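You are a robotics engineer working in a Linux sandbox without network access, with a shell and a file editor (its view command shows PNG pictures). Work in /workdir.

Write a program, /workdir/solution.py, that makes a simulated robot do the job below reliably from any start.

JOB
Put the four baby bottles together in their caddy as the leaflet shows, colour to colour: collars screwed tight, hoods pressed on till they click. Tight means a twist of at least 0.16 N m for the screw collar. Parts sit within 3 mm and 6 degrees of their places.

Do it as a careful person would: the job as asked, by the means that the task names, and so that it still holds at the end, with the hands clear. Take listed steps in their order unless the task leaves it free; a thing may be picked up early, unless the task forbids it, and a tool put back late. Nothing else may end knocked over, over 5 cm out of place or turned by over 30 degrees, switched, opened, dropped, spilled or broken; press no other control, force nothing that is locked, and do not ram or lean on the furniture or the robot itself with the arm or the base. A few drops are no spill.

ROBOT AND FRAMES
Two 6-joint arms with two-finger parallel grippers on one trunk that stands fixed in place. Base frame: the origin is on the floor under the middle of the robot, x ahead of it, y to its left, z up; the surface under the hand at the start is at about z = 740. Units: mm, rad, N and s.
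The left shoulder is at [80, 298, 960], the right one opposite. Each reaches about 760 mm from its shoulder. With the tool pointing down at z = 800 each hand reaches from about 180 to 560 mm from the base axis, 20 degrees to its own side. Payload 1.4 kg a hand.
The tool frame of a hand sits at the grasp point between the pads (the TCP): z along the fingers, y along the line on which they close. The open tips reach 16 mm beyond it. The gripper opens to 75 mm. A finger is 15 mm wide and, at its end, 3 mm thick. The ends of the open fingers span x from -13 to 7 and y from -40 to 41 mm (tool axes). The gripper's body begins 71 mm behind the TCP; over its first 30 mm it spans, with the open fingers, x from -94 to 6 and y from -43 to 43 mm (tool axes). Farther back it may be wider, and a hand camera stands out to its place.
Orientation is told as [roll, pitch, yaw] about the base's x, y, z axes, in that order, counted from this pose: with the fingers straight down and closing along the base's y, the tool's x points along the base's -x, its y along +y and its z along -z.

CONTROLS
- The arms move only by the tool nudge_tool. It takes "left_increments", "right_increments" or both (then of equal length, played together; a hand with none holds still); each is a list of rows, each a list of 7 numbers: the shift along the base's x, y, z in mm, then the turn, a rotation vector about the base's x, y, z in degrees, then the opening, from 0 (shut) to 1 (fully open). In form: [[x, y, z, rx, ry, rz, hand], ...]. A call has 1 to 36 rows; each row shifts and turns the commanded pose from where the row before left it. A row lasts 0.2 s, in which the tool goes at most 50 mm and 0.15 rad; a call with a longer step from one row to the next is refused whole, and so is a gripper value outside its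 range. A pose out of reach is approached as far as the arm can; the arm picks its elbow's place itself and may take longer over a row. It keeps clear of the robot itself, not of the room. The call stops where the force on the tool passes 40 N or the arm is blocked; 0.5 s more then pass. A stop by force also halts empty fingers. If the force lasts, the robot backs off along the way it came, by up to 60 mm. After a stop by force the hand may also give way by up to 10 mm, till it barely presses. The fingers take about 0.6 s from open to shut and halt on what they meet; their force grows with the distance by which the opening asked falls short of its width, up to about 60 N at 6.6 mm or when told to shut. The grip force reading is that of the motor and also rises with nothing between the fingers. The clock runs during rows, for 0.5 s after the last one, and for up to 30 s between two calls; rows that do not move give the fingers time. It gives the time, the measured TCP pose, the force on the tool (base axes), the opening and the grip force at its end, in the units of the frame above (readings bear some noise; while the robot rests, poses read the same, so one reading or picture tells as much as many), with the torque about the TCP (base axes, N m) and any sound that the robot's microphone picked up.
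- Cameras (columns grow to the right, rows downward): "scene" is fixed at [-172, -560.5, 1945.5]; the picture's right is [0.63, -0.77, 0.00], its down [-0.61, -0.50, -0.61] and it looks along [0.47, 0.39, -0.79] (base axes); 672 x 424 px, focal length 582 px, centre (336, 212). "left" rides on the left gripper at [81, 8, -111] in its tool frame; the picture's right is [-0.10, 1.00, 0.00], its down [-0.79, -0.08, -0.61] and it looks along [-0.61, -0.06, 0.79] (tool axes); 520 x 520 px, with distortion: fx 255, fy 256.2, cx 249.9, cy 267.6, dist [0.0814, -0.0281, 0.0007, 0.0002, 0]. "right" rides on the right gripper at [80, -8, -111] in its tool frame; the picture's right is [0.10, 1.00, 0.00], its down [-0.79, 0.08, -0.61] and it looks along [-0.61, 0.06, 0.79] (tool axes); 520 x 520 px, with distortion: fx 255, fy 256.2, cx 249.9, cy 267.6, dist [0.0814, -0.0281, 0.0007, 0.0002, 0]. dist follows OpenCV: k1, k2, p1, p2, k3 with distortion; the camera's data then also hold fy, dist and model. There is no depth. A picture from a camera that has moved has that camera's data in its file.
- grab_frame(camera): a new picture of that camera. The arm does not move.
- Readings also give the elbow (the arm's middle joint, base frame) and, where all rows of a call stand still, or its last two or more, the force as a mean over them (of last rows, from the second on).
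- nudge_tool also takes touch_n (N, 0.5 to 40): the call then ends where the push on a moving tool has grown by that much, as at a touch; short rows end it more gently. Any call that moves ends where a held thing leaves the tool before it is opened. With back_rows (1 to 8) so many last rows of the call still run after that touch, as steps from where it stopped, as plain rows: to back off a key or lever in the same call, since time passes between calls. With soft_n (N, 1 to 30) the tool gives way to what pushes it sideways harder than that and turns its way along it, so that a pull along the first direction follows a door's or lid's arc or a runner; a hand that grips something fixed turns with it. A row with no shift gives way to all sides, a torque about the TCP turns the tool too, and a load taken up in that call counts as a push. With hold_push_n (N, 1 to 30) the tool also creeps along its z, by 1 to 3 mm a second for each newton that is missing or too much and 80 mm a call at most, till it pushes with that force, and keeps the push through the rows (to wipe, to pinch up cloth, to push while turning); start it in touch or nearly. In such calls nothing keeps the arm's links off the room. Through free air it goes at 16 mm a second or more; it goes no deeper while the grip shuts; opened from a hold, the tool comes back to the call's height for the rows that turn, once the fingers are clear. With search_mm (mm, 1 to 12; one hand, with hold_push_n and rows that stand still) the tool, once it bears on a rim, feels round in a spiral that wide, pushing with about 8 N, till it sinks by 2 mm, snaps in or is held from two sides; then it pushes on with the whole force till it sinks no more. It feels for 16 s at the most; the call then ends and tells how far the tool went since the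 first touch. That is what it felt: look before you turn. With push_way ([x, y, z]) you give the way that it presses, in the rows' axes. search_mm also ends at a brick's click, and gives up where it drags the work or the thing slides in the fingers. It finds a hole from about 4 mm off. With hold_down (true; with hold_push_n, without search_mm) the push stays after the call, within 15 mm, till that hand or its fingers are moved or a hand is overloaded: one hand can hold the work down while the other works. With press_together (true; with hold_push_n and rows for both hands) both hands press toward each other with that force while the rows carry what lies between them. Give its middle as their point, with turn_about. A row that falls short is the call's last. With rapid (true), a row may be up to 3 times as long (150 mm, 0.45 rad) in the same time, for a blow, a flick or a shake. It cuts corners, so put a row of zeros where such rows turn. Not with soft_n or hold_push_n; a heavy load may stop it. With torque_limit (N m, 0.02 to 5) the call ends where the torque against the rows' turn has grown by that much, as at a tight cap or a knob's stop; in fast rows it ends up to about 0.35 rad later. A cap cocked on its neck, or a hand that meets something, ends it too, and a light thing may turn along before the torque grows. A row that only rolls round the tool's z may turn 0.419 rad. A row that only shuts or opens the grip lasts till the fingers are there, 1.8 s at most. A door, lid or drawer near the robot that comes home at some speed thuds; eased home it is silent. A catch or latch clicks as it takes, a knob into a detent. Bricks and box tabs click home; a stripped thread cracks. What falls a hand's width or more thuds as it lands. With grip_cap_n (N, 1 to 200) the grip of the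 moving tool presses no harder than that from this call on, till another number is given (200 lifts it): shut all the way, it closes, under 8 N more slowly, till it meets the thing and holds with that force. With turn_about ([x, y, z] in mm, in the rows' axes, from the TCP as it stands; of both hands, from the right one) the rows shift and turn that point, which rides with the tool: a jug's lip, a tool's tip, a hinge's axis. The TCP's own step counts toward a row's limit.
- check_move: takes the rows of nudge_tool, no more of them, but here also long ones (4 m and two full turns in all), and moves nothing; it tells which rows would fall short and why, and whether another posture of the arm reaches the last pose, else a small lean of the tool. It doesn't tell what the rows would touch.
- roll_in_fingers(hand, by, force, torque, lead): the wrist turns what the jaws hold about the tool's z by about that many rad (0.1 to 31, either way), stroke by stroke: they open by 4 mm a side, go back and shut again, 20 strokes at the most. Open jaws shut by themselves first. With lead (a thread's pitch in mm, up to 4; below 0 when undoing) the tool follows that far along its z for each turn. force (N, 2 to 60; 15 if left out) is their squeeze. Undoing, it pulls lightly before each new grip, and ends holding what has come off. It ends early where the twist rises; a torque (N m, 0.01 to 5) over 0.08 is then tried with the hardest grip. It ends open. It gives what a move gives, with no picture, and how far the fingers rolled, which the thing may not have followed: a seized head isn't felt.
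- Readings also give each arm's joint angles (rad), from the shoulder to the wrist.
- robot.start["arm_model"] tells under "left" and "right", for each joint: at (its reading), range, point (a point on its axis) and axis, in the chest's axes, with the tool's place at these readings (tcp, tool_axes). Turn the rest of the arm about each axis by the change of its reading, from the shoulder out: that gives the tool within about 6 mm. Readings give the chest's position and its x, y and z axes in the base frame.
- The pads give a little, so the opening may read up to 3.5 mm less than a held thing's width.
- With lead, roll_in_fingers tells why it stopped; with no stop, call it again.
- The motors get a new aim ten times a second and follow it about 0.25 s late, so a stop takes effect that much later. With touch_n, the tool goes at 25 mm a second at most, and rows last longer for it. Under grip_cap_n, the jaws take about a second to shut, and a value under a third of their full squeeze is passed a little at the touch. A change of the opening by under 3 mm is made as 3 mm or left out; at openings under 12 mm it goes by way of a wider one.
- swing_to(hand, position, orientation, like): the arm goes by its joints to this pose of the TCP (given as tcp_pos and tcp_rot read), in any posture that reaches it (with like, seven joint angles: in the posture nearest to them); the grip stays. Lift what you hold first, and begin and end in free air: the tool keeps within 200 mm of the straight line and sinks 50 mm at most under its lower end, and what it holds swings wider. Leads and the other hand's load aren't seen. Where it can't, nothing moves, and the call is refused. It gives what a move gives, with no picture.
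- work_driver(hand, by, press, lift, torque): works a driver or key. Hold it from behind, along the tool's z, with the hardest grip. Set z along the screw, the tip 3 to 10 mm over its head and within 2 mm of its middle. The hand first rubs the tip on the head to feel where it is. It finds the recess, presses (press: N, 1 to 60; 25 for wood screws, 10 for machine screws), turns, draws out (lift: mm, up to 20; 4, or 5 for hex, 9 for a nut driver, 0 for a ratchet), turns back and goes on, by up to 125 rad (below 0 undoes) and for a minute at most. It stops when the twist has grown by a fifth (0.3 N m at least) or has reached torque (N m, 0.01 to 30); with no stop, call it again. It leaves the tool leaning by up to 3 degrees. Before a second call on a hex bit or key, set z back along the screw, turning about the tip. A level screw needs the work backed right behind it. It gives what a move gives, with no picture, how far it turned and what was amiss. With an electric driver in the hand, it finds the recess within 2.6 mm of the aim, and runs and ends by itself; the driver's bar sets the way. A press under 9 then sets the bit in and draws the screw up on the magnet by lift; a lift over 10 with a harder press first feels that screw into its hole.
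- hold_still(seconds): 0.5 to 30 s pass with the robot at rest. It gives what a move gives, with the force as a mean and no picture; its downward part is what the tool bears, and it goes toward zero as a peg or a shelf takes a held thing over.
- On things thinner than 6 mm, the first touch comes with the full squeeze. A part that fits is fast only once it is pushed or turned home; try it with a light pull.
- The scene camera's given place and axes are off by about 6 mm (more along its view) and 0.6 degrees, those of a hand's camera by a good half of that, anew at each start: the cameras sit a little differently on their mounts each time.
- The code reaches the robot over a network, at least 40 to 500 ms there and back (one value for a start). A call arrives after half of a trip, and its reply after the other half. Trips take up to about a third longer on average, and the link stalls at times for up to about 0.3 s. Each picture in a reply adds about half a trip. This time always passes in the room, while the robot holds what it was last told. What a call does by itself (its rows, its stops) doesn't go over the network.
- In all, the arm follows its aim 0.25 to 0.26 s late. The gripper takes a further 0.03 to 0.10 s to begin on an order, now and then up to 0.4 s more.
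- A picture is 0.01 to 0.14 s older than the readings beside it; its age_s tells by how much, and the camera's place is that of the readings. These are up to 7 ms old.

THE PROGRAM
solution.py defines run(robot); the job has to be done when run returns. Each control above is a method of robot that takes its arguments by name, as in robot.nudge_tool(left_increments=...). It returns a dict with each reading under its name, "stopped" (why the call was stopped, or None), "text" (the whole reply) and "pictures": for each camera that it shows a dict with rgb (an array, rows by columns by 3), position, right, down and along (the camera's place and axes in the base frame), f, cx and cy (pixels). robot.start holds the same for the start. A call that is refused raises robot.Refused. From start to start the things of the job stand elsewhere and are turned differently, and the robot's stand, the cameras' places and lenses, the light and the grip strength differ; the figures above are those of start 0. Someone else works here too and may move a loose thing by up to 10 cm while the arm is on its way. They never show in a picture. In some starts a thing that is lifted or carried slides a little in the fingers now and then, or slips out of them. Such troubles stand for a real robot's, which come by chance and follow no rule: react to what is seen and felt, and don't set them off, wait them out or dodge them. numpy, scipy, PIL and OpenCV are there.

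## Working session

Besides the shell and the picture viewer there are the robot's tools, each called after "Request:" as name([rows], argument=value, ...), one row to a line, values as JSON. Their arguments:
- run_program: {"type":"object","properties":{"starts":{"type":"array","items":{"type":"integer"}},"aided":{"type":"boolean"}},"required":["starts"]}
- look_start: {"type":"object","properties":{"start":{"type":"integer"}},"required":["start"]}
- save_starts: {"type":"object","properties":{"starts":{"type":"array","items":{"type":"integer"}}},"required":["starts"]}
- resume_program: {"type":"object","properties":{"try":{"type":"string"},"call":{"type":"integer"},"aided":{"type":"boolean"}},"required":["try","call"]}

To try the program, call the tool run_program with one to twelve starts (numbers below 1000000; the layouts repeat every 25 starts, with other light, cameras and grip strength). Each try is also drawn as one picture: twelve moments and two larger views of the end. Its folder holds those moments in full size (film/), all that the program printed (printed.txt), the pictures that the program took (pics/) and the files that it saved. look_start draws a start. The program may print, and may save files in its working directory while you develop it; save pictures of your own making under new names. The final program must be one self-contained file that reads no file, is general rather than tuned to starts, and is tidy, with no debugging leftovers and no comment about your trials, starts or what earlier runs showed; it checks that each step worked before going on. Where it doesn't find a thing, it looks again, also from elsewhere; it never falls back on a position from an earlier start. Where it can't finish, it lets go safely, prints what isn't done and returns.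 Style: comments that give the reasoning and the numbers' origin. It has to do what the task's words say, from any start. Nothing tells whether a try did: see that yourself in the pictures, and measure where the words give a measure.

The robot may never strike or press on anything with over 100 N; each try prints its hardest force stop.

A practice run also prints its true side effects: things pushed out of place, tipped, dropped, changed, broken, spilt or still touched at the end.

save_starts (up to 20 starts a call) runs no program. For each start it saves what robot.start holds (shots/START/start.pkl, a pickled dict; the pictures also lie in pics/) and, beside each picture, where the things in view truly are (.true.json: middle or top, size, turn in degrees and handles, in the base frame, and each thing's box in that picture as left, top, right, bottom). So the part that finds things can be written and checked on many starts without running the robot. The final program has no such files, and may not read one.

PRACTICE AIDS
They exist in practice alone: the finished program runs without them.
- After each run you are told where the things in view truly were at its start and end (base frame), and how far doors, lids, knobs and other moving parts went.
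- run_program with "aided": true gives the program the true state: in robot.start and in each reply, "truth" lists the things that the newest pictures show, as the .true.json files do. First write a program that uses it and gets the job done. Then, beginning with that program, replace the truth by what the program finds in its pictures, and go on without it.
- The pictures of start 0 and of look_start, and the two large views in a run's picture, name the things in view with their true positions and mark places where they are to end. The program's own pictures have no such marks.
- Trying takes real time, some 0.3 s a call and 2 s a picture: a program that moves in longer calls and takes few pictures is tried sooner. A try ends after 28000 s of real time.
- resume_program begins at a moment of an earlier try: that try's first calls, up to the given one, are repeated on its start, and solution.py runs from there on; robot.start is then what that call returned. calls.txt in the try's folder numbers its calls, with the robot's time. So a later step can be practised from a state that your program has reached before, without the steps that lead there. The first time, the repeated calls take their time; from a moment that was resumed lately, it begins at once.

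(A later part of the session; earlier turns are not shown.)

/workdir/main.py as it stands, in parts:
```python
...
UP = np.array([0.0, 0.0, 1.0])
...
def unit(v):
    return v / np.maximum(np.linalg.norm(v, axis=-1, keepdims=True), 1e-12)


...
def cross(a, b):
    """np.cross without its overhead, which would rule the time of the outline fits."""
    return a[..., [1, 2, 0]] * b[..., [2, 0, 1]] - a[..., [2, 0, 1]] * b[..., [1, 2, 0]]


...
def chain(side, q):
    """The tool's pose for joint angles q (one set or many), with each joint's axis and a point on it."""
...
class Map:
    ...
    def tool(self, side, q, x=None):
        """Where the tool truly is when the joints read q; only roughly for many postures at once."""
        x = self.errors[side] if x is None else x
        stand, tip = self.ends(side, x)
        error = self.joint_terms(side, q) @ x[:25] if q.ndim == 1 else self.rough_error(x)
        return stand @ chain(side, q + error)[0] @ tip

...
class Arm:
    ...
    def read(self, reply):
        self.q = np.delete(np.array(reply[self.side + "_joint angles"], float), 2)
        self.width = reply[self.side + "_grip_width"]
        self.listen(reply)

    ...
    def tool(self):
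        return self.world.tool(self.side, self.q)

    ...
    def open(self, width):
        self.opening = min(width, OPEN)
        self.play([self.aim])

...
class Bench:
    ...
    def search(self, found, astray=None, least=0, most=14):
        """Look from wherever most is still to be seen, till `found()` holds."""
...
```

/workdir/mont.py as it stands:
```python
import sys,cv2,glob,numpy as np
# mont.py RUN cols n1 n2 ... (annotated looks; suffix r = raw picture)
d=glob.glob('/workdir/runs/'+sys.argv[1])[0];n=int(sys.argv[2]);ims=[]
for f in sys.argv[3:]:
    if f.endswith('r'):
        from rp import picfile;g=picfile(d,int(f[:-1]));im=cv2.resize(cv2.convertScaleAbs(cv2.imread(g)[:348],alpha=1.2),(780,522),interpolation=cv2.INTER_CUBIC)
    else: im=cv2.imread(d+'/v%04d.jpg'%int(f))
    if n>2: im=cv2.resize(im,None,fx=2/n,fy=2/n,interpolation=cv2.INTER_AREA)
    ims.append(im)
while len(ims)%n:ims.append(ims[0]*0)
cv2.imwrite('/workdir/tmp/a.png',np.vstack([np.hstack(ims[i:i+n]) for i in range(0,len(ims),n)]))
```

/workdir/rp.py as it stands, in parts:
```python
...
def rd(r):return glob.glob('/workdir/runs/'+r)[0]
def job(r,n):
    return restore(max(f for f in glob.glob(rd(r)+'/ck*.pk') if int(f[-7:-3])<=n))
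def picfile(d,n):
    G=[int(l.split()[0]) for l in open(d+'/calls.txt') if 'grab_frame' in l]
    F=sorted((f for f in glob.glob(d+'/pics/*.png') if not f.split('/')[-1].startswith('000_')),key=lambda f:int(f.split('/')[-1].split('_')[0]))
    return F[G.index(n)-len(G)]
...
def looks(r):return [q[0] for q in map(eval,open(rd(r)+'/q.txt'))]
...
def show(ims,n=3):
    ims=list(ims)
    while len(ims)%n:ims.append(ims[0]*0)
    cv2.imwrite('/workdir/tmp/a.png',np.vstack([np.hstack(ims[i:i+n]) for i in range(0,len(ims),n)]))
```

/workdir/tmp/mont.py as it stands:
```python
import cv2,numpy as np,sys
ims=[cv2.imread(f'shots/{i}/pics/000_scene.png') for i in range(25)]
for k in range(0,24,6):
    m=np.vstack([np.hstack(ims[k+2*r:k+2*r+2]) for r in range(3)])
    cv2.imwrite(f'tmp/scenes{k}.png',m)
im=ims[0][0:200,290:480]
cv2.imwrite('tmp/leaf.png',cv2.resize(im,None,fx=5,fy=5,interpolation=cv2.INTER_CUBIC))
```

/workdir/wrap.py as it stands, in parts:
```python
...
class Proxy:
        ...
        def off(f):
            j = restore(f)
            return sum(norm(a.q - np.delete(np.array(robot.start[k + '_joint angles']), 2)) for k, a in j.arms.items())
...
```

```bash
cd /workdir && cat > tmp/m10.py <<'E'
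from rp import *
r='059_start24';j=job(r,494)
A={a[0]:a for a in map(eval,open(rd(r)+'/a.txt'))}
for lo,hi in (524,530),(557,563),(598,604),(622,627):
    for n in range(lo,hi+1):
        if n in A:
            a=A[n];s=a[1]
            print(n,s,a[2],'aim',j.world.tool(s,np.array(a[3]))[:3,3],'q',j.world.tool(s,np.array(a[4]))[:3,3], (np.array(a[3])-a[4])*1000)
    print()
ims=[]
for n,c in (532,(235,250)),(543,(130,330)),(547,(160,250)),(565,(215,400)):
    im=cv2.imread(picfile(rd(r),n));x,y=c
    ims.append(cv2.resize(im[max(0,y-130):y+110,x-120:x+120],(400,400),interpolation=cv2.INTER_CUBIC))
show(ims,4)
E
./py tmp/m10.py
```

```text
524 left 9 aim [525.32  26.09 827.78] q [526.12  26.23 827.65] [ 1.71 -1.88  2.46  0.38  2.22 -0.7 ]
526 left 1 aim [525.32  26.09 827.78] q [525.19  26.79 826.77] [ 1.71  0.12 -4.54  4.38  2.22 -0.7 ]
527 left 9 aim [494.79  44.36 829.16] q [511.68  34.38 840.67] [ 1.71 -1.84 11.57 75.02  4.22 -0.7 ]
528 left 1 aim [511.21  34.43 840.4 ] q [511.53  33.66 840.77] [ 1.16 -0.05  0.36  2.51  6.48 -1.  ]
529 left 1 aim [511.21  34.43 840.4 ] q [511.87  34.5  840.28] [ 2.16 -1.05  0.36  2.51  4.48  0.  ]
530 left 8 aim [486.76  44.02 898.29] q [488.89  44.28 897.92] [ 4.4  -3.4   0.92  7.86  5.75  1.74]

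557 left 8 aim [549.46 104.47 827.66] q [550.98 103.95 828.1 ] [ 0.57 -2.77  5.14  1.38  0.41 -4.13]
559 left 1 aim [549.46 104.47 827.66] q [550.58 104.11 827.88] [ 0.57 -2.77  5.14 -0.62  0.41 -4.13]
560 left 9 aim [519.56 121.85 829.81] q [537.1  112.38 839.93] [-3.21 -8.6  20.21 65.83  4.13 -9.89]
561 left 1 aim [536.12 112.71 839.23] q [537.06 112.4  839.61] [ 0.53 -0.55  0.2   4.76  0.66 -2.93]
562 left 1 aim [536.12 112.71 839.23] q [536.91 111.35 840.6 ] [-1.47  1.45  0.2   4.76  0.66 -2.93]
563 left 8 aim [511.73 122.05 898.08] q [513.26 121.52 897.98] [ 0.18 -3.22  1.89  6.01 -1.17 -5.83]

598 right 8 aim [514.42  27.14 826.02] q [514.85  27.64 827.19] [ 0.58 -0.82  6.39 -5.55  2.52 -1.36]
600 right 1 aim [514.42  27.14 826.02] q [514.4   27.3  825.79] [ 0.58 -2.82  5.39 -5.55  2.52 -1.36]
601 right 5 aim [530.64  31.53 821.82] q [519.31  28.34 826.79] [ -4.62  15.54  10.84 -73.29   5.77  -8.25]
602 right 1 aim [518.92  27.96 825.78] q [517.78  29.13 827.95] [ -1.45   1.34   7.45 -11.52   4.36  -1.98]
603 right 1 aim [518.92  27.96 825.78] q [518.5   28.18 827.96] [  0.55   1.34   7.45 -11.52   4.36   0.02]
604 right 8 aim [500.11   8.88 885.63] q [501.72  10.47 884.1 ] [ -2.02 -12.07  15.    -4.31  -5.06  -4.01]

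623 right 1 aim [516.68  25.42 825.41] q [516.15  26.01 827.66] [ -1.82  -4.73  19.77 -21.06  -1.54  -0.51]
624 right 4 aim [527.22  18.96 823.09] q [521.23  22.94 827.22] [ -7.88   4.7    7.01 -20.23  11.76 -10.26]
625 right 1 aim [521.23  23.1  825.3 ] q [520.34  24.23 827.  ] [ -2.23 -12.01  31.62 -29.08   0.92  -2.29]
626 right 1 aim [521.23  23.1  825.3 ] q [520.99  24.63 828.67] [ -2.23 -10.01  33.62 -29.08   0.92  -2.29]
627 right 8 aim [522.54   0.02 888.73] q [520.89   0.15 885.26] [ -3.37  -7.38   3.34  -5.16  -7.05 -10.25]
```

View /workdir/tmp/a.png

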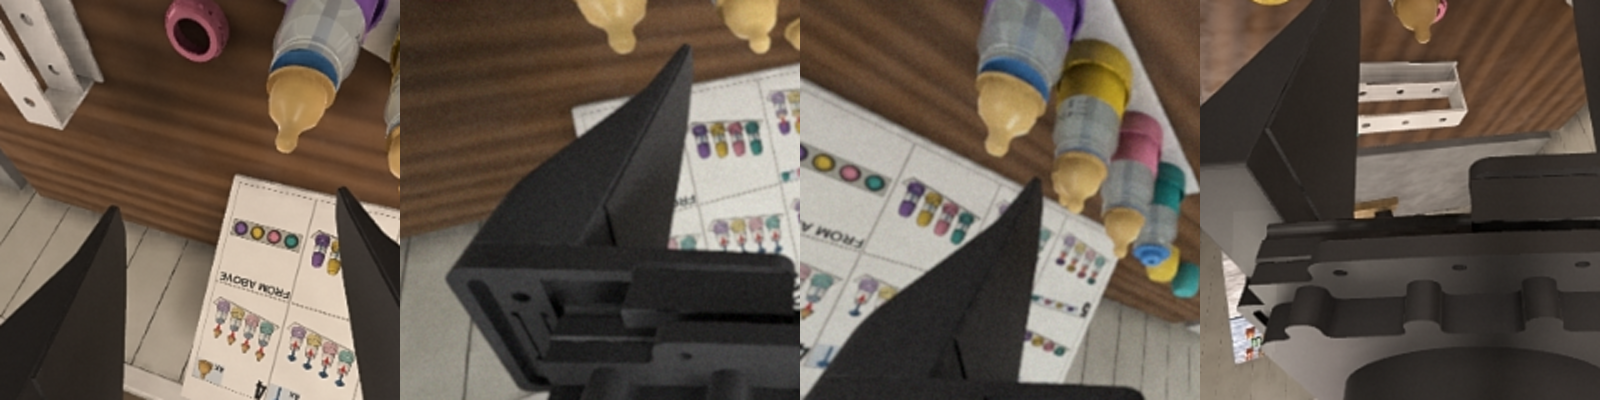

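```bash
cd /workdir && ./py mont.py 059_start24 4 496 515 518 520 550 554 590 606 && ls runs/059_start24/pics | grep true | head -3; W=200 ./lg 056_start24 0 494 'seated' | tail -8
```

```text
 414 972 seated True [-0.7 0.2 100.] blue vent [557.8 101.2 848.1] t0 s2
 414 972 seated True [-0.7 0.2 100.] blue vent [557.8 101.2 848.1] t0 s2
 448 1055 seated True [1.6 1.3 103.1] tan teat [501.8 -52.2 851.4] t4 s2
 448 1055 seated True [1.6 1.3 103.1] tan teat [501.8 -52.2 851.4] t4 s2
 469 1112 seated True [-0.5 -0.3 103.3] tan teat [558.1 100.9 851.3] t0 s2
 469 1112 seated True [-0.5 -0.3 103.3] tan teat [558.1 100.9 851.3] t0 s2
 494 1170 seated True [-0.4 -1.3 103.] tan teat [529.3 23.3 850.9] t1 s2
 494 1170 seated True [-0.4 -1.3 103.] tan teat [529.3 23.3 850.9] t1 s2
```

View /workdir/tmp/a.png

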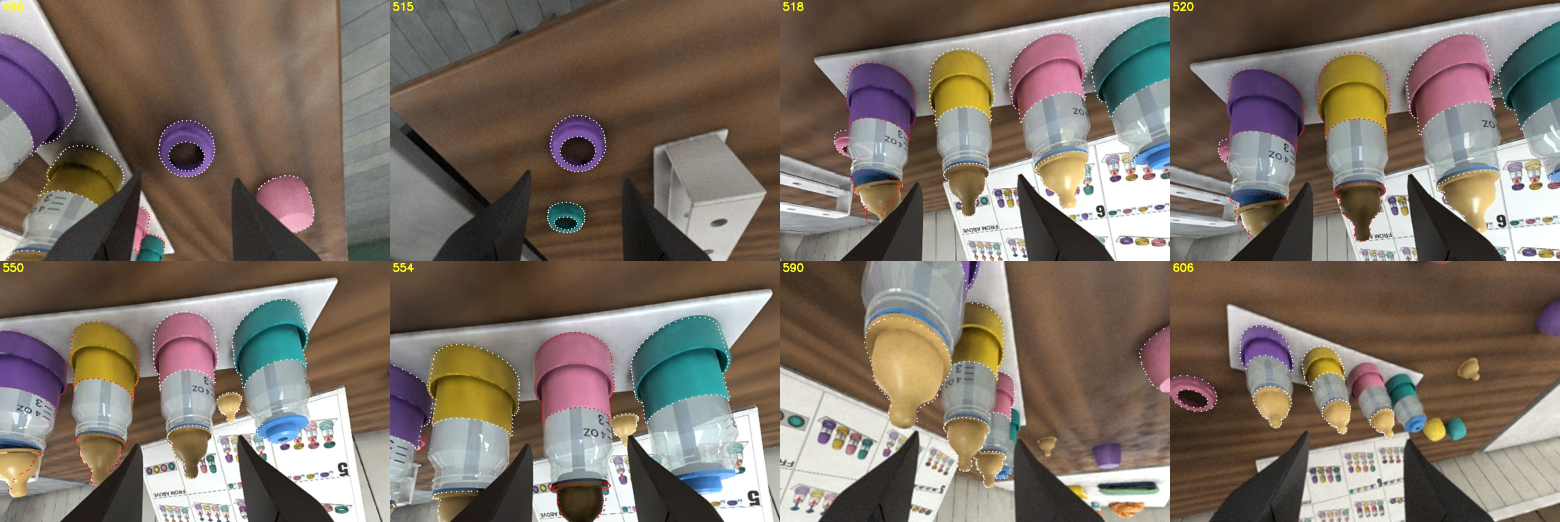

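```bash
cd /workdir && W=220 ./lg 056_start24 425 450 '.' | cut -c1-220; ./py mont.py 056_start24 4 $(./py -c "
from rp import *
L=[n for n in looks('056_start24') if 436<=n<=472]
print(*L[:12])")
```

```text
 425 1002 line [0.7 0.7 -81.9] w 26.3
 426 1002 look r n2 load ok in [5.4 0. 22.3] a-18.7 w26.3 at [387. -479.7 759.1] T [-1. 3.7 -0.1] tilt 0 0.82/63 0.98/54 | Xtan teat [387.2 -480.2 740.3] t0 s10 T [-1.2 4.2 18.7] tilt 0
 426 1002 put q [53. 78. 115. 84. 155. 1.] [500. -53.3 849.7] [0. 0. 1.]
 428 1008 look r n7 sig [0.2 0.2 0.1] load ok in [5.1 -0.2 22.4] a-17.9 w26.3 at [500.2 -50.4 878.6] T [-2.2 6. -0.6] tilt 1 0.98/54 0.91/50 | +purple bottle [500. -53.3 748.2] t0 s40 T [-4. 5.3 -0.2] tilt 0
 431 1015 look r n7 sig [0.1 0.2 0.1] load ok in [5.3 -0.1 22.3] a-18.5 w26.3 at [500.5 -52.8 863.1] T [-2.4 5.5 -0.1] tilt 1 0.91/50 0.96/53 | +purple bottle [500. -53.4 748.2] t0 s41 T [-4. 5.4 -0.2] tilt 0
 433 1019 look r n7 sig [0.1 0.2 0.1] load ok in [5.5 -0.1 22.4] a-19.3 w26.3 at [499.5 -54.2 860.1] T [-1.4 5.8 -0.1] tilt 1 0.96/53 0.98/52 | +purple bottle [500.1 -53.4 748.2] t0 s42 T [-4.1 5.4 -0.2] tilt 0
 437 1030 settle 4 off [-0.6 0.3 -0.1]
 438 1030 look r n7 sig [0.1 0.2 0.1] load ok in [5.3 -0.1 22.3] a-18.9 w26.3 at [499.7 -52.5 862.] T [-2.7 6.1 -0.] tilt 1 0.98/52 0.95/52 | +purple bottle [500.2 -53.5 748.2] t0 s43 T [-4.2 5.5 -0.2] tilt 0
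 440 1034 look r n7 sig [0.1 0.1 0.1] load ok in [5.4 -0.1 22.3] a-19.3 w26.3 at [499.5 -53.8 860.4] T [-1.5 6.4 -0.4] tilt 1 0.95/52 0.96/51 | +purple bottle [500.2 -53.5 748.2] t1 s44 T [-4.2 5.5 -0.2] tilt 0
 444 1040 look r n9 | +purple bottle [500.2 -53.5 748.2] t1 s45 T [-4.2 5.5 -0.2] tilt 0 | -tan teat [499.5 -53.8 849.7] t0 s1 T [4.1 2.9 5.1] tilt 17
 444 1040 == fit teat real 2181 wait 557
 444 1040 search
 446 1048 look r n9
 448 1055 look r n10
 448 1055 == fit teat real 2192 wait 562
 448 1055 seated True [1.6 1.3 103.1] tan teat [501.8 -52.2 851.4] t4 s2
 448 1055 seated True [1.6 1.3 103.1] tan teat [501.8 -52.2 851.4] t4 s2
 448 1055 == fit teat real 2192 wait 562
 448 1055 search
 448 1055 take grip 4.5 lean 24.0 open 52 cost 0.1 0.1 seat [558.3 101.1 849.5] [0. 0. 1.]
 449 1069 approach left tan teat [405.8 -38.7 740.4] t0 s50 q [79. 85. 151. 46. 177. 46.]
```

View /workdir/tmp/a.png

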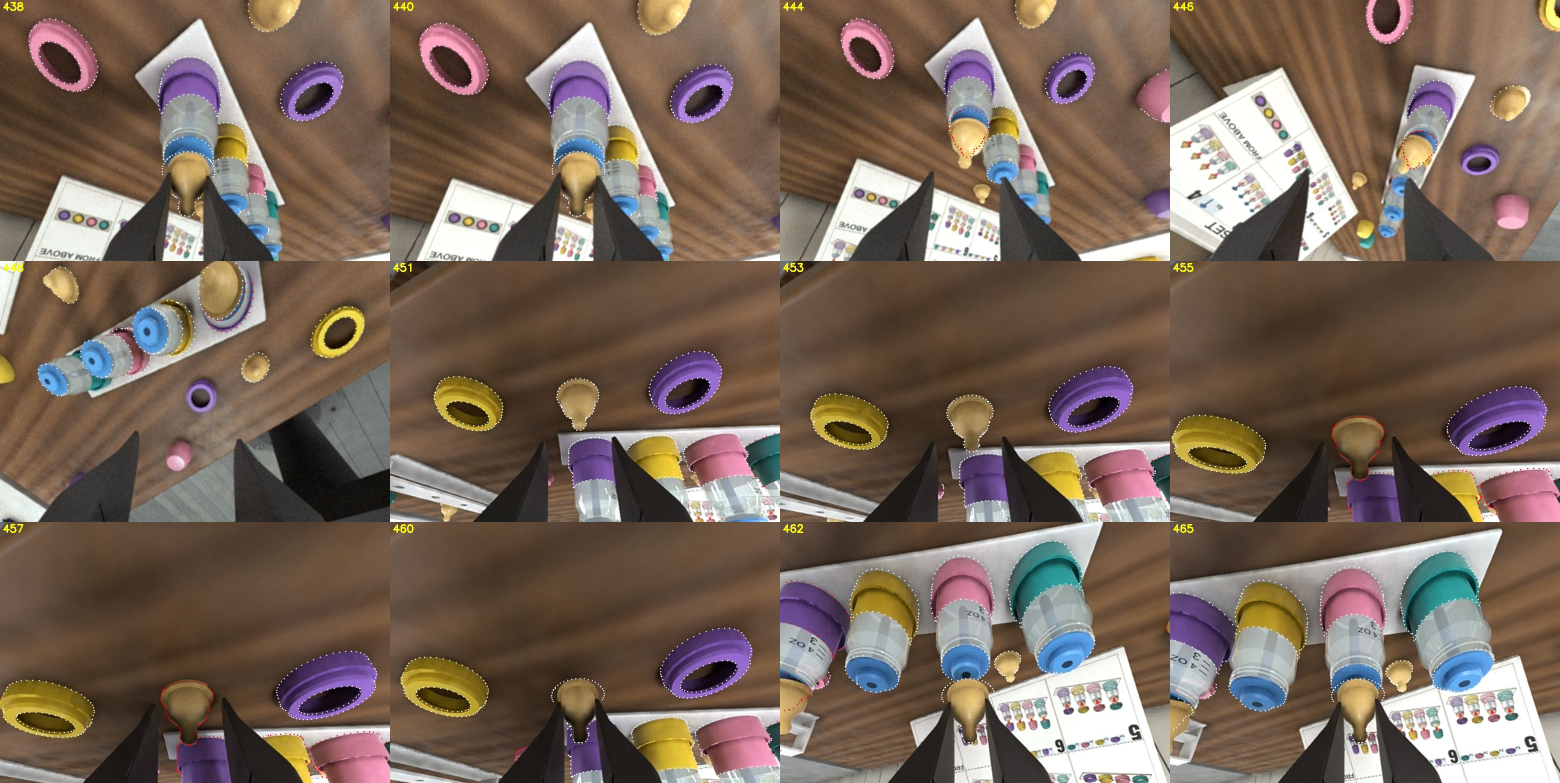

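```bash
cd /workdir && cat > tmp/m11.py <<'E'
import glob,re
n={};bad=[]
for f in sorted(glob.glob('runs/05[0-6]*/log.txt')+glob.glob('runs/04[4-9]*/log.txt')):
    L=open(f).read().split('\n');seat=False
    for i,l in enumerate(L):
        if ' take grip' in l: seat='seat' in l; pend=True
        m=re.search(r'\| ([+\-X])(\w+) (\w+) \[([^\]]*)\] t(\d+) s([12])a? true-est \[([^\]]*)\] tilt ([\d.]+)$',l)
        if m and seat and pend and 'load' not in l and '== fit' in L[i+1]:
            pend=False;k=m[3];n.setdefault(k,[0,0,0]);n[k][0]+=1
            t=float(m[8]);
            if m[1]!='+':n[k][1]+=1
            if t>5 or m[1]!='+':
                n[k][2]+=t>5
                nxt=next((x for x in L[i:i+40] if 'seated' in x),'')
                bad.append((f[5:17],l[:5],m[1],k,'t',m[5],'true',t,m[7],'|',nxt[:75]))
print(n)
for b in bad:print(*b)
E
./py tmp/m11.py | cut -c1-190; sed -n '/^class Body/,/^class Map/p' src/3_map.py; sed -n '/def observe/,/def discover/p' src/3_map.py
```

```text
{'bottle': [172, 8, 0], 'vent': [142, 1, 3], 'teat': [142, 18, 25], 'collar': [63, 0, 0], 'hood': [46, 6, 2]}
044_start0/l  500  + teat t 9 true 16.0  2.7 -4.2  2.3 |  500    909  seated False [ -2.   -0.9 104.6] tan teat [548.7 262.2 852.5] 
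044_start1/l  438  - vent t 0 true 0.0  -5.4 -72.7   0.4 | 
044_start2/l  373  X teat t 0 true 13.0 -3.3 -3.2  5.1 |  375    751  seated False [ -5.3   3.8 113.8] tan teat [538.1 214.6 861.7] 
044_start2/l 1124  - hood t 0 true 0.0  7.  78.6 -0.9 | 1126   2262  seated True [ -0.8   0.3 101.5] pink hood [531.9 130.9 849.4] 
044_start3/l  961  X hood t 0 true 21.0 -12.7  18.3   0.7 |  969   2060  seated False [  5.    2.9 112.5] teal hood [511.7 110.9 860.4]
044_start3/l 1036  X hood t 0 true 22.0 -18.   6.   1. | 1036   2196  seated False [ -4.5   1.4 103.3] teal hood [502.4 109.5 851.2]
044_start4/l   84  - bottle t 0 true 0.0 4.5 3.  0.1 |   86    196  seated True [-0.  -0.7  8. ] teal bottle [526.1 195.9 747.9] t
044_start4/l  109  - bottle t 0 true 0.0  3.1  2.6 -0.3 |  111    248  seated True [-1.   0.6  8. ] pink bottle [509.1 116.  748.3] t
044_start7/l  152  - bottle t 0 true 0.0 -3.8 -1.4 -0.2 |  154    348  seated True [-1.9 -0.1  8.2] teal bottle [519.1 126.3 748.3] t
052_start11/  479  X teat t 0 true 14.0 10.3 -4.2  5.7 |  481    996  seated False [ -1.6  -0.9 107.5] tan teat [497.3  21.6 854.9] 
052_start11/  522  + teat t 12 true 12.0 12.8  0.9 -2.5 |  522   1075  seated False [ -2.5  -0.8 109.7] tan teat [496.4  20.9 857. ] 
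052_start11/  685  X teat t 0 true 16.0 13.2 -1.9  6.  |  688   1451  seated False [  1.6   0.2 110.1] tan teat [573.7 257.  857.4] 
052_start13/  140  - bottle t 0 true 0.0 -5.1  5.2 -0.4 |  148    297  seated True [ 0.3 -1.3  8.1] yellow bottle [533.5 143.  748.4]
052_start13/  401  X teat t 0 true 16.0 2.5 8.6 5.5 |  403    857  seated False [ -1.3   0.5 111.8] tan teat [532.9 143.8 859.6] 
052_start14/  164  - bottle t 0 true 0.0 -2.3 -0.5 -0.4 |  166    273  seated True [1.  0.9 8. ] purple bottle [ 562.1 -125.4  748.4]
052_start14/  521  X teat t 0 true 18.0 -0.8  9.6  6.4 |  537    939  seated False [  0.7   2.  106.4] tan teat [542.5  41.1 854.5] 
052_start20/  426  X teat t 0 true 16.0 -6.4 -6.2  5.8 |  428    785  seated False [ -0.5  -0.  107.9] tan teat [501.7 139.7 855.4] 
052_start8/l  315  + vent t 78 true 78.0  3.6  3.3 -0.2 |  340    700  seated True [ 2.1  0.8 99.7] blue vent [497.3 -48.9 847.6] t0 
052_start8/l  571  + teat t 5 true 14.0  5.5 11.9  2.2 |  571   1185  seated False [  3.9   1.4 105. ] tan teat [ 537.  -209.1  852.
052_start9/l  357  X teat t 0 true 15.0 9.8 2.3 5.7 |  359    738  seated False [ -0.6  -0.1 108. ] tan teat [480.3 -61.3 855.5] 
053_start10/  112  - bottle t 0 true 0.0 -3.1 -3.8 -0.3 |  114    216  seated True [-1.3  0.5  8. ] teal bottle [502.3 109.9 748.3] t
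053_start12/  386  X teat t 0 true 12.0 -5.1  1.8  5.4 |  388    826  seated False [ -0.9  -0.8 108.2] tan teat [486.4 -50.7 855.7] 
053_start14/  412  X teat t 0 true 23.0  9.4 12.4  6.8 |  414    735  seated False [  2.    2.1 108.2] tan teat [555.4  44.3 855.5] 
053_start14/  444  X teat t 0 true 23.0 13.5  4.5  6.8 |  446    790  seated False [  5.4  -1.3 107.2] tan teat [558.4  39.9 854.5] 
053_start14/  506  + teat t 4 true 16.0 -5.   5.4  2.7 |  506    901  seated False [  0.4  -0.4 104.7] tan teat [553.4 121.9 852.1] 
053_start17/  452  X teat t 0 true 15.0 -3.7 12.4  5.3 |  454    829  seated False [ -1.4  -0.8 109. ] tan teat [487.4  70.8 856.9] 
053_start19/   78  - bottle t 0 true 0.0 4.  1.  0.3 |   80    149  seated True [ 0.2 -0.5  8.1] yellow bottle [ 472.4 -133.5  747
053_start19/  331  X teat t 0 true 20.0  4.4 13.2  6.8 |  333    603  seated False [  1.5  -3.  113.6] tan teat [473.8 -52.9 861.6] 
053_start21/   90  - bottle t 0 true 0.0  5.7 -1.  -0.2 |   92    173  seated True [-0.2 -0.2  8. ] pink bottle [527.6 128.9 748.2] t
056_start1/l 1309  X hood t 0 true 0.0 12.3  2.2 -0.4 | 1321   3006  seated True [ 0.2 -1.2 99.1] teal hood [531.4 199.8 847.5] t1 
056_start10/  434  X teat t 0 true 16.0  6.7 -0.6  5.3 |  436    933  seated False [  0.4   0.1 108.5] tan teat [540.1 -49.5 856.5] 
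056_start10/  466  X teat t 0 true 19.0  4.5 -6.3  6.8 |  466    995  seated False [  1.1   0.8 107.6] tan teat [540.9 -48.9 855.6] 
056_start16/  308  + vent t 77 true 78.0 -3.   4.7 -0.7 | 
056_start16/  408  + vent t 78 true 78.0 -3.6  5.3 -0.6 |  429    954  seated False [ -0.5   0.6 100.1] blue vent [ 515.9 -104.4  847
056_start16/  626  X teat t 0 true 17.0 -6.5 15.5  5.2 |  628   1476  seated False [ -1.    0.7 108.3] tan teat [457.6  49.8 856.5] 
056_start16/ 1309  - hood t 0 true 0.0 -30.7  78.4  -0.8 | 1311   3127  seated True [ -0.6   1.8 102.1] yellow hood [ 518.9 -104.5  84
056_start17/  400  X teat t 0 true 15.0 5.7 8.3 5.2 |  402    872  seated False [ -0.9  -1.2 109.8] tan teat [481.6 -17.3 857.9] 
056_start22/  415  X teat t 0 true 16.0 15.8  6.1  5.2 |  417   1090  seated False [ -0.1  -0.5 108.7] tan teat [543.2 -52.6 856.8] 
056_start22/  441  + teat t 9 true 11.0  5.1 -0.1  0.6 |  441   1143  seated False [  1.3   0.1 104.8] tan teat [544.6 -52.  852.8] 
056_start22/  468  + teat t 11 true 12.0  5.2 -0.3  1.6 |  468   1208  seated False [  1.7   0.9 103.8] tan teat [544.7 -51.3 851.8] 
056_start22/  498  + teat t 11 true 12.0 4.3 0.3 1.5 |  498   1275  seated False [  1.2   1.4 103.9] tan teat [544.1 -50.9 852. ] 
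056_start23/  989  X hood t 0 true 0.0  4.5 -0.8 -0.2 |  991   2438  seated True [  0.5  -0.1 100.7] teal hood [491.   63.3 848.9] 
056_start24/  444  - teat t 0 true 17.0 4.1 2.9 5.1 |  448   1055  seated True [  1.6   1.3 103.1] tan teat [501.8 -52.2 851.4] t
class Body:
    """A loose part, a cup, or a bottle with all that has been put on it."""

    def __init__(self, kind, colour, position, axis, askew=False):
        self.kind, self.colour, self.position, self.axis = kind, colour, position, axis
        self.askew = askew                          # it lies in none of its usual ways
        self.layers = [(kind, colour, 0.0)]
        self.placed = kind == "cup"                 # a cup, or a bottle in one
        self.slot = None                            # its rows in the filter
        self.seen = self.missed = self.last = 0
        self.turned = 0                             # degrees, of a collar on its thread

    @property
    def upright(self):
        return self.axis[2] > .9

    @property
    def tipped(self):
        """Whether it has fallen over.  A vent lies about anyway."""
        return self.kind != "vent" and self.axis[2] < .7

    @property
    def span(self):
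        """An upright vent's tube is inside the rack or a bottle."""
        return (-4.0, np.inf) if self.kind == "vent" and self.upright else WHOLE

    def in_view(self, camera):
        return (self.position - camera[:3, 3]) @ camera[:3, :3], self.axis @ camera[:3, :3]

    def solids(self, camera):
        return solids_of(self.layers, *self.in_view(camera), self.span)

    def points(self, place=None):
        """Points over its surface, where it is or at another position and axis."""
        return np.vstack([rings.reshape(-1, 3) for rings in rings_of(self.layers, *place or (self.position, self.axis), 12)])

    def exposed(self, view, camera):
        """The share of the part that lies in the picture, and neither behind the fingers nor behind the rack."""
        points = self.points(self.in_view(camera))
        return np.mean(view.shows(view.project(points)) & (points[:, 2] > 20) & ~view.behind_rack(points))

    def underside(self):
        """Points along its lowest line."""
        profile = PROFILES["clear" if self.kind == "bottle" and self.axis[2] < -.1 else self.kind]
        return self.position + profile @ np.array([unit(self.axis[2] * self.axis - UP), self.axis])

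    def lowest(self):
        return self.underside()[:, 2].min() - TABLE

    def rest_spread(self, sideways):
        if self.askew:
            return spread(sideways, sideways / 3, .02 + sideways / 100)
        if self.kind == "vent":                     # it may lean on something, or hang askew
            return spread(sideways, 2, .04) if self.upright else spread(sideways, 2, .06, sideways / 40)
        return spread(sideways, .4, .004) if self.upright else spread(sideways, 1.5, .04, sideways / 40)


class Map:
    def observe(self, side, q, view, in_hand=(), astray=None):
        """Learn from one picture.  `in_hand` are the solids in the hand; parts of the kind `astray` may lie anyhow."""
        self.looks += 1
        # The passing part of the joints' errors is new after some 0.4 rad of travel.
        passing = np.arange(len(self.covariance))[self.slots[side]][self.PASSING]
        kept = np.exp(-norm(q - self.posture.get(side, q + 9)) / .4 - .03)
        self.covariance[passing] *= kept
        self.covariance[:, passing] *= kept
        self.covariance[passing, passing] += (1 - kept ** 2) * self.ARM[self.PASSING] ** 2
        self.errors[side][self.PASSING] *= kept
        self.posture[side] = q

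        self.track(side, q, view, list(in_hand), astray)
        if self.discover(side, q, view, list(in_hand), astray) or astray:
            self.track(side, q, view, list(in_hand))
        self.tell_apart(side, q, view)
        self.forget(side, q, view, list(in_hand))

    def ahead(self, view, camera):
        """The bodies that may show in the picture, with their solids."""
        found = {}
        for body in self.bodies:
            solids = body.solids(camera)
            pixels = view.project(np.array([s.middle for s in solids]))
            if min(s.middle[2] for s in solids) > 30 and ((pixels > -50) & (pixels < (570, ROWS + 30))).all(1).any():
                found[body] = solids
        return found

    def track(self, side, q, view, in_hand, astray=None):
        camera, motion = self.camera(side, q)
        ahead, sightings = self.ahead(view, camera), {}
        for body in ahead:
            position, axis = body.in_view(camera)
            if body.last == self.looks or norm(position) > 620:
                continue
            rows = self.relative(side, camera, motion, body, body.position)
            covariance = 4 * rows @ self.covariance @ rows.T + spread(2, 2, .02)
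            reach = 3 + 1.5 * np.sqrt(covariance[0, 0] + covariance[1, 1]) * view.focal[0] / norm(position)
            others = in_hand + [s for other, solids in ahead.items() if other is not body for s in solids]
            sighting = sight(view, body.layers, position, axis, others, covariance, reach, body.span)
            if sighting and (body.placed or body.kind != astray or body.seen > 4 or sighting.support > .8):
                if len(body.layers) > 2:            # the parts of a stack have a millimetre of play
                    sighting.blur(.4, .012)
                sightings[body] = sighting
        self.absorb(side, q, sightings)

    def discover(self, side, q, view, in_hand, astray):
```

```bash
cd /workdir && sed -n '/^class Grip/,/^class Choices/p' src/6_plan.py; sed -n '/^class Load/,$p' src/6_plan.py; sed -n '/^PROFILES/,/^}/p;' src/*.py | head -40
```

```text
class Grip:
    """A way to take a part: the fingers close square to its axis, and may lean and spin about it.

    `height` is where the pads' lowest corner comes on the part.  `leans` (degrees) is the range of
    the angle between the fingers and the axis; above 0 the camera's side goes down.  Under -48 the
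    finger's wide back would come lower than its tip.  `width` is the opening that the grip reads, give
    or take `slack`, and `soft` the width at rest of a part that gives in it.  Outside `span` the held
    part lies in the hand's shadow or mirrors the room.
    """

    def __init__(self, height, leans, opening, width, force, depth=8.0, fits=True, soft=None, span=WHOLE, slack=4.5, top=np.inf):
        self.height, self.opening, self.width, self.force = height, opening, width, force
        self.fits, self.soft, self.span, self.slack = fits, soft, span, slack
        self.depth = depth                          # the axis crosses the pads so far past the TCP
        self.top = top                              # coming from the part's foot, the pads go no higher than this
        self.leans = np.radians(np.concatenate([np.arange(a, b + 1, 6) for a, b in zip(leans[::2], leans[1::2])]))

    def tools(self, position, axis, spins, skew=0.0):
        """The tool's poses for all leans (rows) and spins (columns), turned by `skew` about the vertical."""
        rotation = about(1, -self.leans) @ DOWN
        corner = (16 - self.depth) * abs(np.cos(self.leans)) + 7.5 * abs(np.sin(self.leans))
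        level = np.minimum(self.height + corner, np.where(abs(self.leans) > 1.2, self.top - corner, np.inf))
        own = pose(rotation, level[:, None] * UP - self.depth * rotation[..., 2])
        tools = along(position, axis) @ pose(about(2, spins), np.zeros(3)) @ own[:, None]
        return pose(about(2, skew) @ tools[..., :3, :3],
                    tools[..., :3, 3] + self.depth * tools[..., :3, 2] @ (np.eye(3) - about(2, skew).T))


# The further grips (the bottle's neck, the vent's tube, the teat's nipple, the hood higher up) serve only to fetch.
GRIPS = {"bottle": [Grip(55, (-48, 78), 75, 52.8, 25), Grip(87, (66, 84), 64, 42, 25, 10, fits=False)],
         "vent": [Grip(2.7, (-48, 84), 36, 23.4, 15), Grip(-28, (-132, -78), 21, 8.5, 15, 11, fits=False),
                  Grip(-46, (-126, -36, 84, 126), 22, 8.5, 15, 11, fits=False)],
         "teat": [Grip(4.5, (-48, 66), 52, 28, 7, soft=33.8, span=(-1, 16), slack=7),
                  Grip(26, (30, 72), 34, 9, 8, 10, fits=False, soft=12.0)],
         "collar": [Grip(3, (-48, 60), 72, 52.5, 25)],
         "hood": [Grip(5, (-48, 66), 72, 50.5, 15, soft=54.7, span=(-1, 36)),
                  Grip(24, (42, 66), 70, 48, 15, fits=False, soft=52.0, span=(-1, 36))]}
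# A part that has tipped over is taken round its middle, from any side.
RIGHTING = {"bottle": [Grip(38, (-174, 180), 75, 52.8, 25, fits=False)],
            "teat": [Grip(2, (-174, 180), 60, 30, 7, fits=False, soft=38.0, slack=10)],
            "collar": [Grip(2.5, (-174, 180), 72, 52.5, 25, fits=False, top=14)],
            "hood": [Grip(8, (-174, 180), 72, 50, 15, fits=False, soft=54.0, slack=6)]}
# Where no hand gets square to a lying vent, its tube is taken askew: the fingers swing it round as they shut.
SKEWS = np.radians([-10, 10, -20, 20, -30, 30, -42, 42])
SPINS = np.radians(np.arange(0, 360, 7.5))
STANDOFF = 60.0                                     # from here the fingers are clear of any part that they will take
RELAY = 3.0                                         # what it costs to set a part down on the way


def grips_for(body):
    return (RIGHTING if body.tipped else GRIPS)[body.kind]


class Choices:
class Load:
    """A part in the hand, and how it lies there (tool axes).  To the planner it is a grip with a single lean."""

    def __init__(self, body, grip, tool):
        self.body, self.grip, self.opening, self.fits = body, grip, grip.opening, grip.fits
        self.pads = np.array([0, 0, grip.depth])
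        position, axis = body.in_view(tool)
        square = turn(swing(axis, unit(axis * (1, 0, 1))))      # the fingers centre it and turn it square
        self.inside = self.anchor = (self.pads + square @ (position - self.pads)) * (1, 0, 1), square @ axis

    @property
    def leans(self):
        return np.arctan2(self.inside[1][:1], -self.inside[1][2:])

    def tools(self, position, axis, spins, skew):
        return (along(position, axis) @ pose(about(2, spins), np.zeros(3)) @ inverse(along(*self.inside)))[None]

    def in_view(self, mount, inside=None):
        position, axis = inside or self.inside
        return (position - mount[:3, 3]) @ mount[:3, :3], axis @ mount[:3, :3]

    def fitted(self, view, mount, others, start, looseness):
        """The sighting and the pose that it gives, if the part may have slid along the pads and pivoted between them."""
        (position, axis), into = start, both(mount[:3, :3].T)
        lever = carried(position - self.pads)
        covariance = lever @ np.diag(np.square([looseness, .4, looseness, .015, .035 * looseness, .015])) @ lever.T
        guess = self.in_view(mount, start)
        sighting = sight(view, self.body.layers, *guess, others, into @ covariance @ into.T, 6, self.grip.span)
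        if not sighting:
            return None, None
        sighting.blur(.2, .01)
        rows = sighting.rows @ into
        change = covariance @ rows.T @ np.linalg.solve(rows @ covariance @ rows.T + np.eye(5), sighting.misfit(*guess))
        return sighting, (position + change[:3], turn(change[3:]) @ axis)

    def guesses(self, view, mount, up):
        """Up to three poses whose outline parts the colour from the rest much better than the known one's does.

        A part slides down by its weight, or up when it meets something, but hardly sideways.
        """
        (position, axis), insides, contrasts = self.anchor, [], []
        for pivot in about(1, PIVOTS):
            insides.append((self.pads + pivot @ (position - self.pads), pivot @ axis))
            points, normals = solids_of(self.body.layers, *self.in_view(mount, insides[-1]), self.grip.span)[0].outline(3)
            points = points + (SLIDES @ mount[:3, :3])[:, None]
            inner, outer = (view.coloured(self.body.colour, view.project(points + way * normals), np.nan) for way in (-1.5, 1.5))
            contrasts.append([np.nansum(inner - outer, 1), np.isfinite(inner - outer).sum(1) + 8])
        # Eight points more count for the known pose and against any other: a short outline proves nothing.
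        sums, counts = np.swapaxes(contrasts, 0, 1)
        known = ((sums + 8) / counts)[len(PIVOTS) // 2, norm(SLIDES) < 2.5].max()
        fits = sums / counts - norm(SLIDES) / 300 - norm(cross(SLIDES, up)) / 40 - abs(PIVOTS[:, None]) / 10
        return [(insides[i][0] + SLIDES[fits[i].argmax()], insides[i][1])
                for i in np.argsort(-fits.max(1))[:3] if fits[i].max() > known]

    def check(self, view, mount, width, up, others):
        """Measure how the part lies in the hand (`up` is in tool axes).  False if it is not seen there."""
        plain = view.without([other for other in others if other.colour == self.body.colour])
        if self.grip.soft:                          # the pads give about 1.3 mm
            view, plain = (each.squeezed(mount, min(1, (width + 1.3) / self.grip.soft)) for each in (view, plain))
        still, here = self.fitted(view, mount, others, self.anchor, 1)
        slides = [self.fitted(view, mount, others, start, 1.5) for start in self.guesses(plain, mount, up)]
        slides = [(slid.support * slid.count, there) for slid, there in slides
                  if slid and slid.count > 30 and slid.support > max(.7, still.support if still else 0)]
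        if slides:
            self.inside = self.anchor = max(slides, key=lambda slide: slide[0])[1]
        elif still:
            self.inside = here
        return bool(slides or still)
PROFILES = {kind: np.array([(0, points[0][1]), *points, (0, points[-1][1])], float) for kind, points in {
    "cup": [(32, 6.8), (32.1, 31.7)],
    "bottle": [(24.4, 0), (27.1, 2.8), (27.3, 54)],
    "clear": [(26.3, 54), (26.3, 77), (21.5, 85), (21.5, 100)],
    "vent": [(2.5, -76.1), (4.6, -72.5), (4.8, -7.6), (15, -5.8), (17.6, -.1), (20.3, 0), (20.5, 2.2),
             (12.8, 2.2), (11.2, 11.4)],
    "teat": [(20.1, .5), (20.6, 1.5), (16, 3), (16.9, 10.1), (14.8, 17.2), (10.6, 21.6), (6.6, 26),
             (5.9, 30.1), (6.4, 34.5), (4.7, 38.3), (1.9, 39.5)],
    "collar": [(27.4, 0), (27.3, 9.5), (24.6, 12), (24, 17.3)],
    "hood": [(27.4, 0), (27.5, 10.2), (26.2, 22), (24, 35.7), (18.8, 47.4)]}.items()}
# Circles inside an outline where the colour ends: the two rims of a hole, the sleeve's top.
RIMS = {"cup": [(29.3, 29.9), (28.8, 6.9)], "collar": [(17.2, 17.8), (17.2, 16.5)], "bottle": [(26.3, 53.8)]}
RIMS_FROM_BELOW = {"collar": [(23.0, 0.0), (17.2, 16.5)], "bottle": RIMS["bottle"]}
RADIUS = {kind: profile[:, 0].max() for kind, profile in PROFILES.items()}
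HEIGHT = {kind: profile[-1, 1] for kind, profile in PROFILES.items()}
HEIGHT["bottle"] = HEIGHT["clear"]

# How a part can lie about: its axis' angle from the vertical (degrees), and the height of
# that face's middle over the table.  A vent lies on its flange and tip, or hangs in the rack.
RESTS = {"cup": [(0, 0)], "bottle": [(0, 0)], "vent": [(78, 20), (0, 85.5)], "teat": [(0, 0)],
         "collar": [(0, 0)], "hood": [(0, 0)]}
# The angle at which a part lies on its side, and one from which it still falls back upright:
# four fifths of where its weight comes over its rim.
TIPPED = {"bottle": (90, 18), "teat": (114, 48), "collar": (90, 58), "hood": (99, 33)}
# For each kind: the height of its seat over the cup's foot (a bottle) or the bottle's (the rest);
# the rise from which it goes straight down; the rise just short of the first touch; and the rise
# at which it is let go.  A squeezed teat is too narrow for the vent's knob, and slides home once free.
Seat = namedtuple("Seat", "height rise near release")
SEATS = {"bottle": Seat(8.0, 37, 29, -.5), "vent": Seat(100.0, 91, 11, -.5), "teat": Seat(101.5, 24, 11.5, 11.5),
         "collar": Seat(95.0, 57, 12, -.5), "hood": Seat(102.0, 50, 9, -.5)}
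KINDS = {"blue": ("vent",), "tan": ("teat",), **{c: ("cup", "bottle", "collar", "hood") for c in COLOURS}}
# Half length, half width and height, measured in pictures: the caddy's base, the rack's frame and its foot.
PLATE, RACK, RACK_FOOT = np.array([(168, 40, 8), (116, 23, 80), (116, 33, 5)])
WORK_AREA = np.array([(190.0, -680.0), (900.0, 680.0)])     # as far as any hand can get


# --------------------------------------------------------------------------- geometry

def unit(v):
    return v / np.maximum(np.linalg.norm(v, axis=-1, keepdims=True), 1e-12)
```

```bash
cd /workdir && cat > tmp/m12.py <<'E'
from rp import *
import re
rows=[]
V=lambda s:np.array(s.split(),float)
for f in sorted(glob.glob('runs/05[0-6]*/log.txt')):
    d=f[:-8]
    try:Q={q[0]:q for q in map(eval,open(d+'/q.txt'))}
    except Exception:continue
    L=open(f).read().split('\n');seat=False;last=None
    for i,l in enumerate(L):
        if ' take grip' in l: seat='seat' in l; pend=True;g=l.split();grip=g[4];lean=g[6];last=None
        m=re.search(r'load ok in \[([^\]]*)\] a(\S+) w(\S+) at \[([^\]]*)\] true-est \[([^\]]*)\] tilt ([\d.]+).*\| .\w+ bottle \[([^\]]*)\] t\d+ s\d+ true-est \[([^\]]*)\]',l)
        if m:last=(int(l.split()[0]),m)
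        m=re.search(r'\| ([+\-X])(\w+) teat \[([^\]]*)\] t(\d+) s([12])a? true-est \[([^\]]*)\] tilt ([\d.]+)$',l)
        if m and seat and pend and 'load' not in l and '== fit' in L[i+1] and last:
            pend=False;n,k=last;_,side,q,w=Q[n][:4]
            T=chain(side,np.array(q))[0];h=T[:3,0]*(1,1,0);h=unit(h);s=np.cross(UP,h)   # h: towards the camera's side
            e=V(k[5])-V(k[8]);off=V(k[4])+V(k[5])-V(k[7])-V(k[8]);fin=V(m[3])+V(m[6])-V(k[7])-V(k[8])
            rows.append((f[5:16],n,side[0],grip,np.degrees(np.arcsin(T[:3,2]@h)),float(k[3]),e@h,e@s,off@h,off@s,off[2]-101.5,float(k[6]),float(m[7]),fin@h,fin@s))
import collections
for g in sorted({r[3] for r in rows}):
    R=[r for r in rows if r[3]==g];A=np.array([r[4:] for r in R]);b=A[:,8]>5
    print('grip',g,len(R),'bad',b.sum(),'mean',A.mean(0),'\n sd',A.std(0))
    for r in R:
        if r[12]>5:print('  ',*r[:3],np.array(r[4:]))
    o=np.hypot(A[:,4],A[:,5])
    for lo,hi in (0,1),(1,1.5),(1.5,2),(2,2.5),(2.5,9):print('   off',lo,hi,((o>=lo)&(o<hi)).sum(),((o>=lo)&(o<hi)&b).sum())
    for lo,hi in (-90,-20),(-20,-5),(-5,5),(5,20),(20,32),(32,90):
        k=(A[:,0]>=lo)&(A[:,0]<hi)
        if k.any():print('   lean',lo,hi,k.sum(),(k&b).sum(),A[k,2:4].mean(0))
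E
./py tmp/m12.py
```

```text
grip 4.5 119 bad 23 mean [-27.05  27.28  -1.44   0.02  -1.4   -0.29  12.7    1.64   3.07  -0.5   -1.69] 
 sd [10.35  2.26  1.32  0.86  1.95  2.57  9.57  4.27  6.42 10.61 17.38]
   052_start11 474 r [-44.96  27.2   -1.02   2.04  -1.1    1.33  10.5    2.    14.    -0.98  10.14]
   052_start11 515 r [-32.68  32.2   -4.99   2.09  -4.68   1.2   10.5    4.    12.    -3.61   7.  ]
   052_start11 681 l [-19.5   25.7   -0.73   0.21  -1.45   0.31  13.6    2.    16.   -11.69   2.99]
   052_start13 397 l [-16.38  26.    -1.37  -0.63  -2.07  -0.47  11.5    2.    16.    -7.38  -6.46]
   052_start14 517 r [-40.19  27.2   -3.77  -1.24  -4.45  -1.47  11.6    3.    18.   -10.47  -6.41]
   052_start20 422 r [-37.51  25.2   -1.48  -1.5   -1.14  -1.12  11.5    1.    16.    -0.1   -0.85]
   052_start8/ 567 r [-32.69  25.2   -2.78  -0.7   -3.31  -0.8   10.5    1.    14.    -8.63  -5.3 ]
   052_start9/ 353 r [-17.04  26.2   -1.9    1.5   -2.07   1.02  11.5    1.    15.   -10.76   2.32]
   053_start12 382 r [-19.4   25.7   -0.76  -0.95  -1.49  -1.22  11.5    1.    12.     0.44  -1.86]
   053_start14 404 r [-42.94  27.2   -4.26  -0.    -3.49  -0.64  10.5    2.    23.   -20.18  -1.46]
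   053_start14 440 l [-38.14  25.2   -4.5   -1.95  -4.91  -2.05  10.5    2.    23.   -14.81 -12.8 ]
   053_start14 502 l [-21.35  27.2    1.93  -0.04   1.67   0.08  12.5    2.    16.     6.14  -3.39]
   053_start17 448 r [-36.02  26.5   -2.27   0.17  -2.53  -0.41  12.5    1.    15.    -3.62  -4.28]
   053_start19 327 r [-21.3   24.7   -2.9   -0.68  -3.59  -0.29  11.5    0.    20.    -7.55 -10.67]
   056_start10 430 r [-22.98  24.9   -2.85   0.24  -2.23   0.12  11.5    0.    16.   -11.49   4.67]
   056_start10 462 r [-24.55  27.    -1.99   0.16  -2.17   0.24  11.5    1.    19.    -9.54   6.26]
   056_start16 622 r [-30.39  25.5   -1.31  -3.77  -1.49  -3.22  11.5    1.    17.    -4.91 -11.52]
   056_start17 396 r [-31.67  26.8   -2.3    0.04  -2.21   0.34  11.5    0.    15.    -4.75   4.71]
   056_start22 411 r [-26.66  25.9   -2.97   0.47  -2.88   0.42  12.5    2.    16.   -13.29   1.68]
   056_start22 437 r [-43.55  31.3   -4.55   1.72  -4.93   1.47  11.5    3.    11.    -1.78   2.31]
   056_start22 464 r [-24.93  32.    -0.3    0.29  -0.31   0.06  13.5    1.    12.    -2.21   1.97]
   056_start22 494 r [-25.98  32.5   -0.45   0.03  -1.22   0.48  13.5    1.    12.    -1.41   0.36]
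   056_start24 440 r [-21.38  26.3   -2.79   0.55  -2.04   0.47  10.5    1.    17.    -5.17   6.28]
   off 0 1 22 1
   off 1 1.5 26 2
   off 1.5 2 23 4
   off 2 2.5 22 6
   off 2.5 9 25 10
   lean -90 -20 87 19 [-1.59  0.04]
   lean -20 -5 31 4 [-1.06 -0.02]
   lean -5 5 1 0 [0. 0.]
```

```bash
cd /workdir && sed -n '/def squeezed/,/^    def /p' src/2_vision.py; sed -n '/def project/,/^    def /p' src/2_vision.py; cat >> tmp/m12.py <<'E'
A=np.array([r[4:] for r in rows if r[3]=='4.5' and abs(r[8])<8 and abs(r[9])<8])
for name,X in ('const',np.ones((len(A),1))),('lean',np.c_[np.ones(len(A)),A[:,0]+27]),('w',np.c_[np.ones(len(A)),A[:,1]-27]),('both',np.c_[np.ones(len(A)),A[:,0]+27,A[:,1]-27]):
    c=np.linalg.lstsq(X,A[:,2],rcond=None)[0];print(name,c,(A[:,2]-X@c).std())
print('w hist',np.histogram(A[:,1],np.arange(23,36)))
b=A[:,8]>5
for lo,hi in (-9,-3),(-3,-2),(-2,-1),(-1,0),(0,1),(1,9):
    k=(A[:,4]>=lo)&(A[:,4]<hi);print('h off',lo,hi,k.sum(),(k&b).sum())
for lo,hi in (9,10.6),(10.6,11.6),(11.6,12.6),(12.6,20):
    k=(A[:,6]>=lo)&(A[:,6]<hi);print('z',lo,hi,k.sum(),(k&b).sum())
E
./py tmp/m12.py | tail -16
```

```text
    def squeezed(self, mount, share):
        """This view for a soft part that the fingers have squeezed to a share of its width."""
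        view, warp = copy.copy(self), inverse(mount) @ np.diag([1, share, 1, 1]) @ mount
        view.project, view.squeeze = lambda points: self.project(apply(warp, points)), mount[1, :3]
        return view

    def without(self, solids):
    def project(self, points):
        flat = points[..., :2] / np.maximum(points[..., 2:], 1.0)
        x, y = flat[..., 0], flat[..., 1]
        r2 = np.minimum(x * x + y * y, 2.6)         # the lens formula folds back beyond the corners
        k1, k2, p1, p2 = self.dist[:4]
        gain = 1 + k1 * r2 + k2 * r2 * r2
        return np.stack([x * gain + 2 * p1 * x * y + p2 * (r2 + 2 * x * x),
                         y * gain + 2 * p2 * x * y + p1 * (r2 + 2 * y * y)], -1) * self.focal + self.centre

    def squeezed(self, mount, share):
   lean -5 5 1 0 [0. 0.]
const [-1.5] 1.169809370734853
lean [-1.5   0.04] 1.094403702086475
w [-1.47 -0.08] 1.1548140883070397
both [-1.48  0.04 -0.05] 1.0889246803380144
w hist (array([ 0,  5, 38, 22, 31,  1,  1,  0, 10, 10,  0,  0]), array([23, 24, 25, 26, 27, 28, 29, 30, 31, 32, 33, 34, 35]))
h off -9 -3 12 7
h off -3 -2 27 8
h off -2 -1 42 6
h off -1 0 28 1
h off 0 1 7 0
h off 1 9 2 1
z 9 10.6 29 6
z 10.6 11.6 43 11
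z 11.6 12.6 23 3
z 12.6 20 23 3
```

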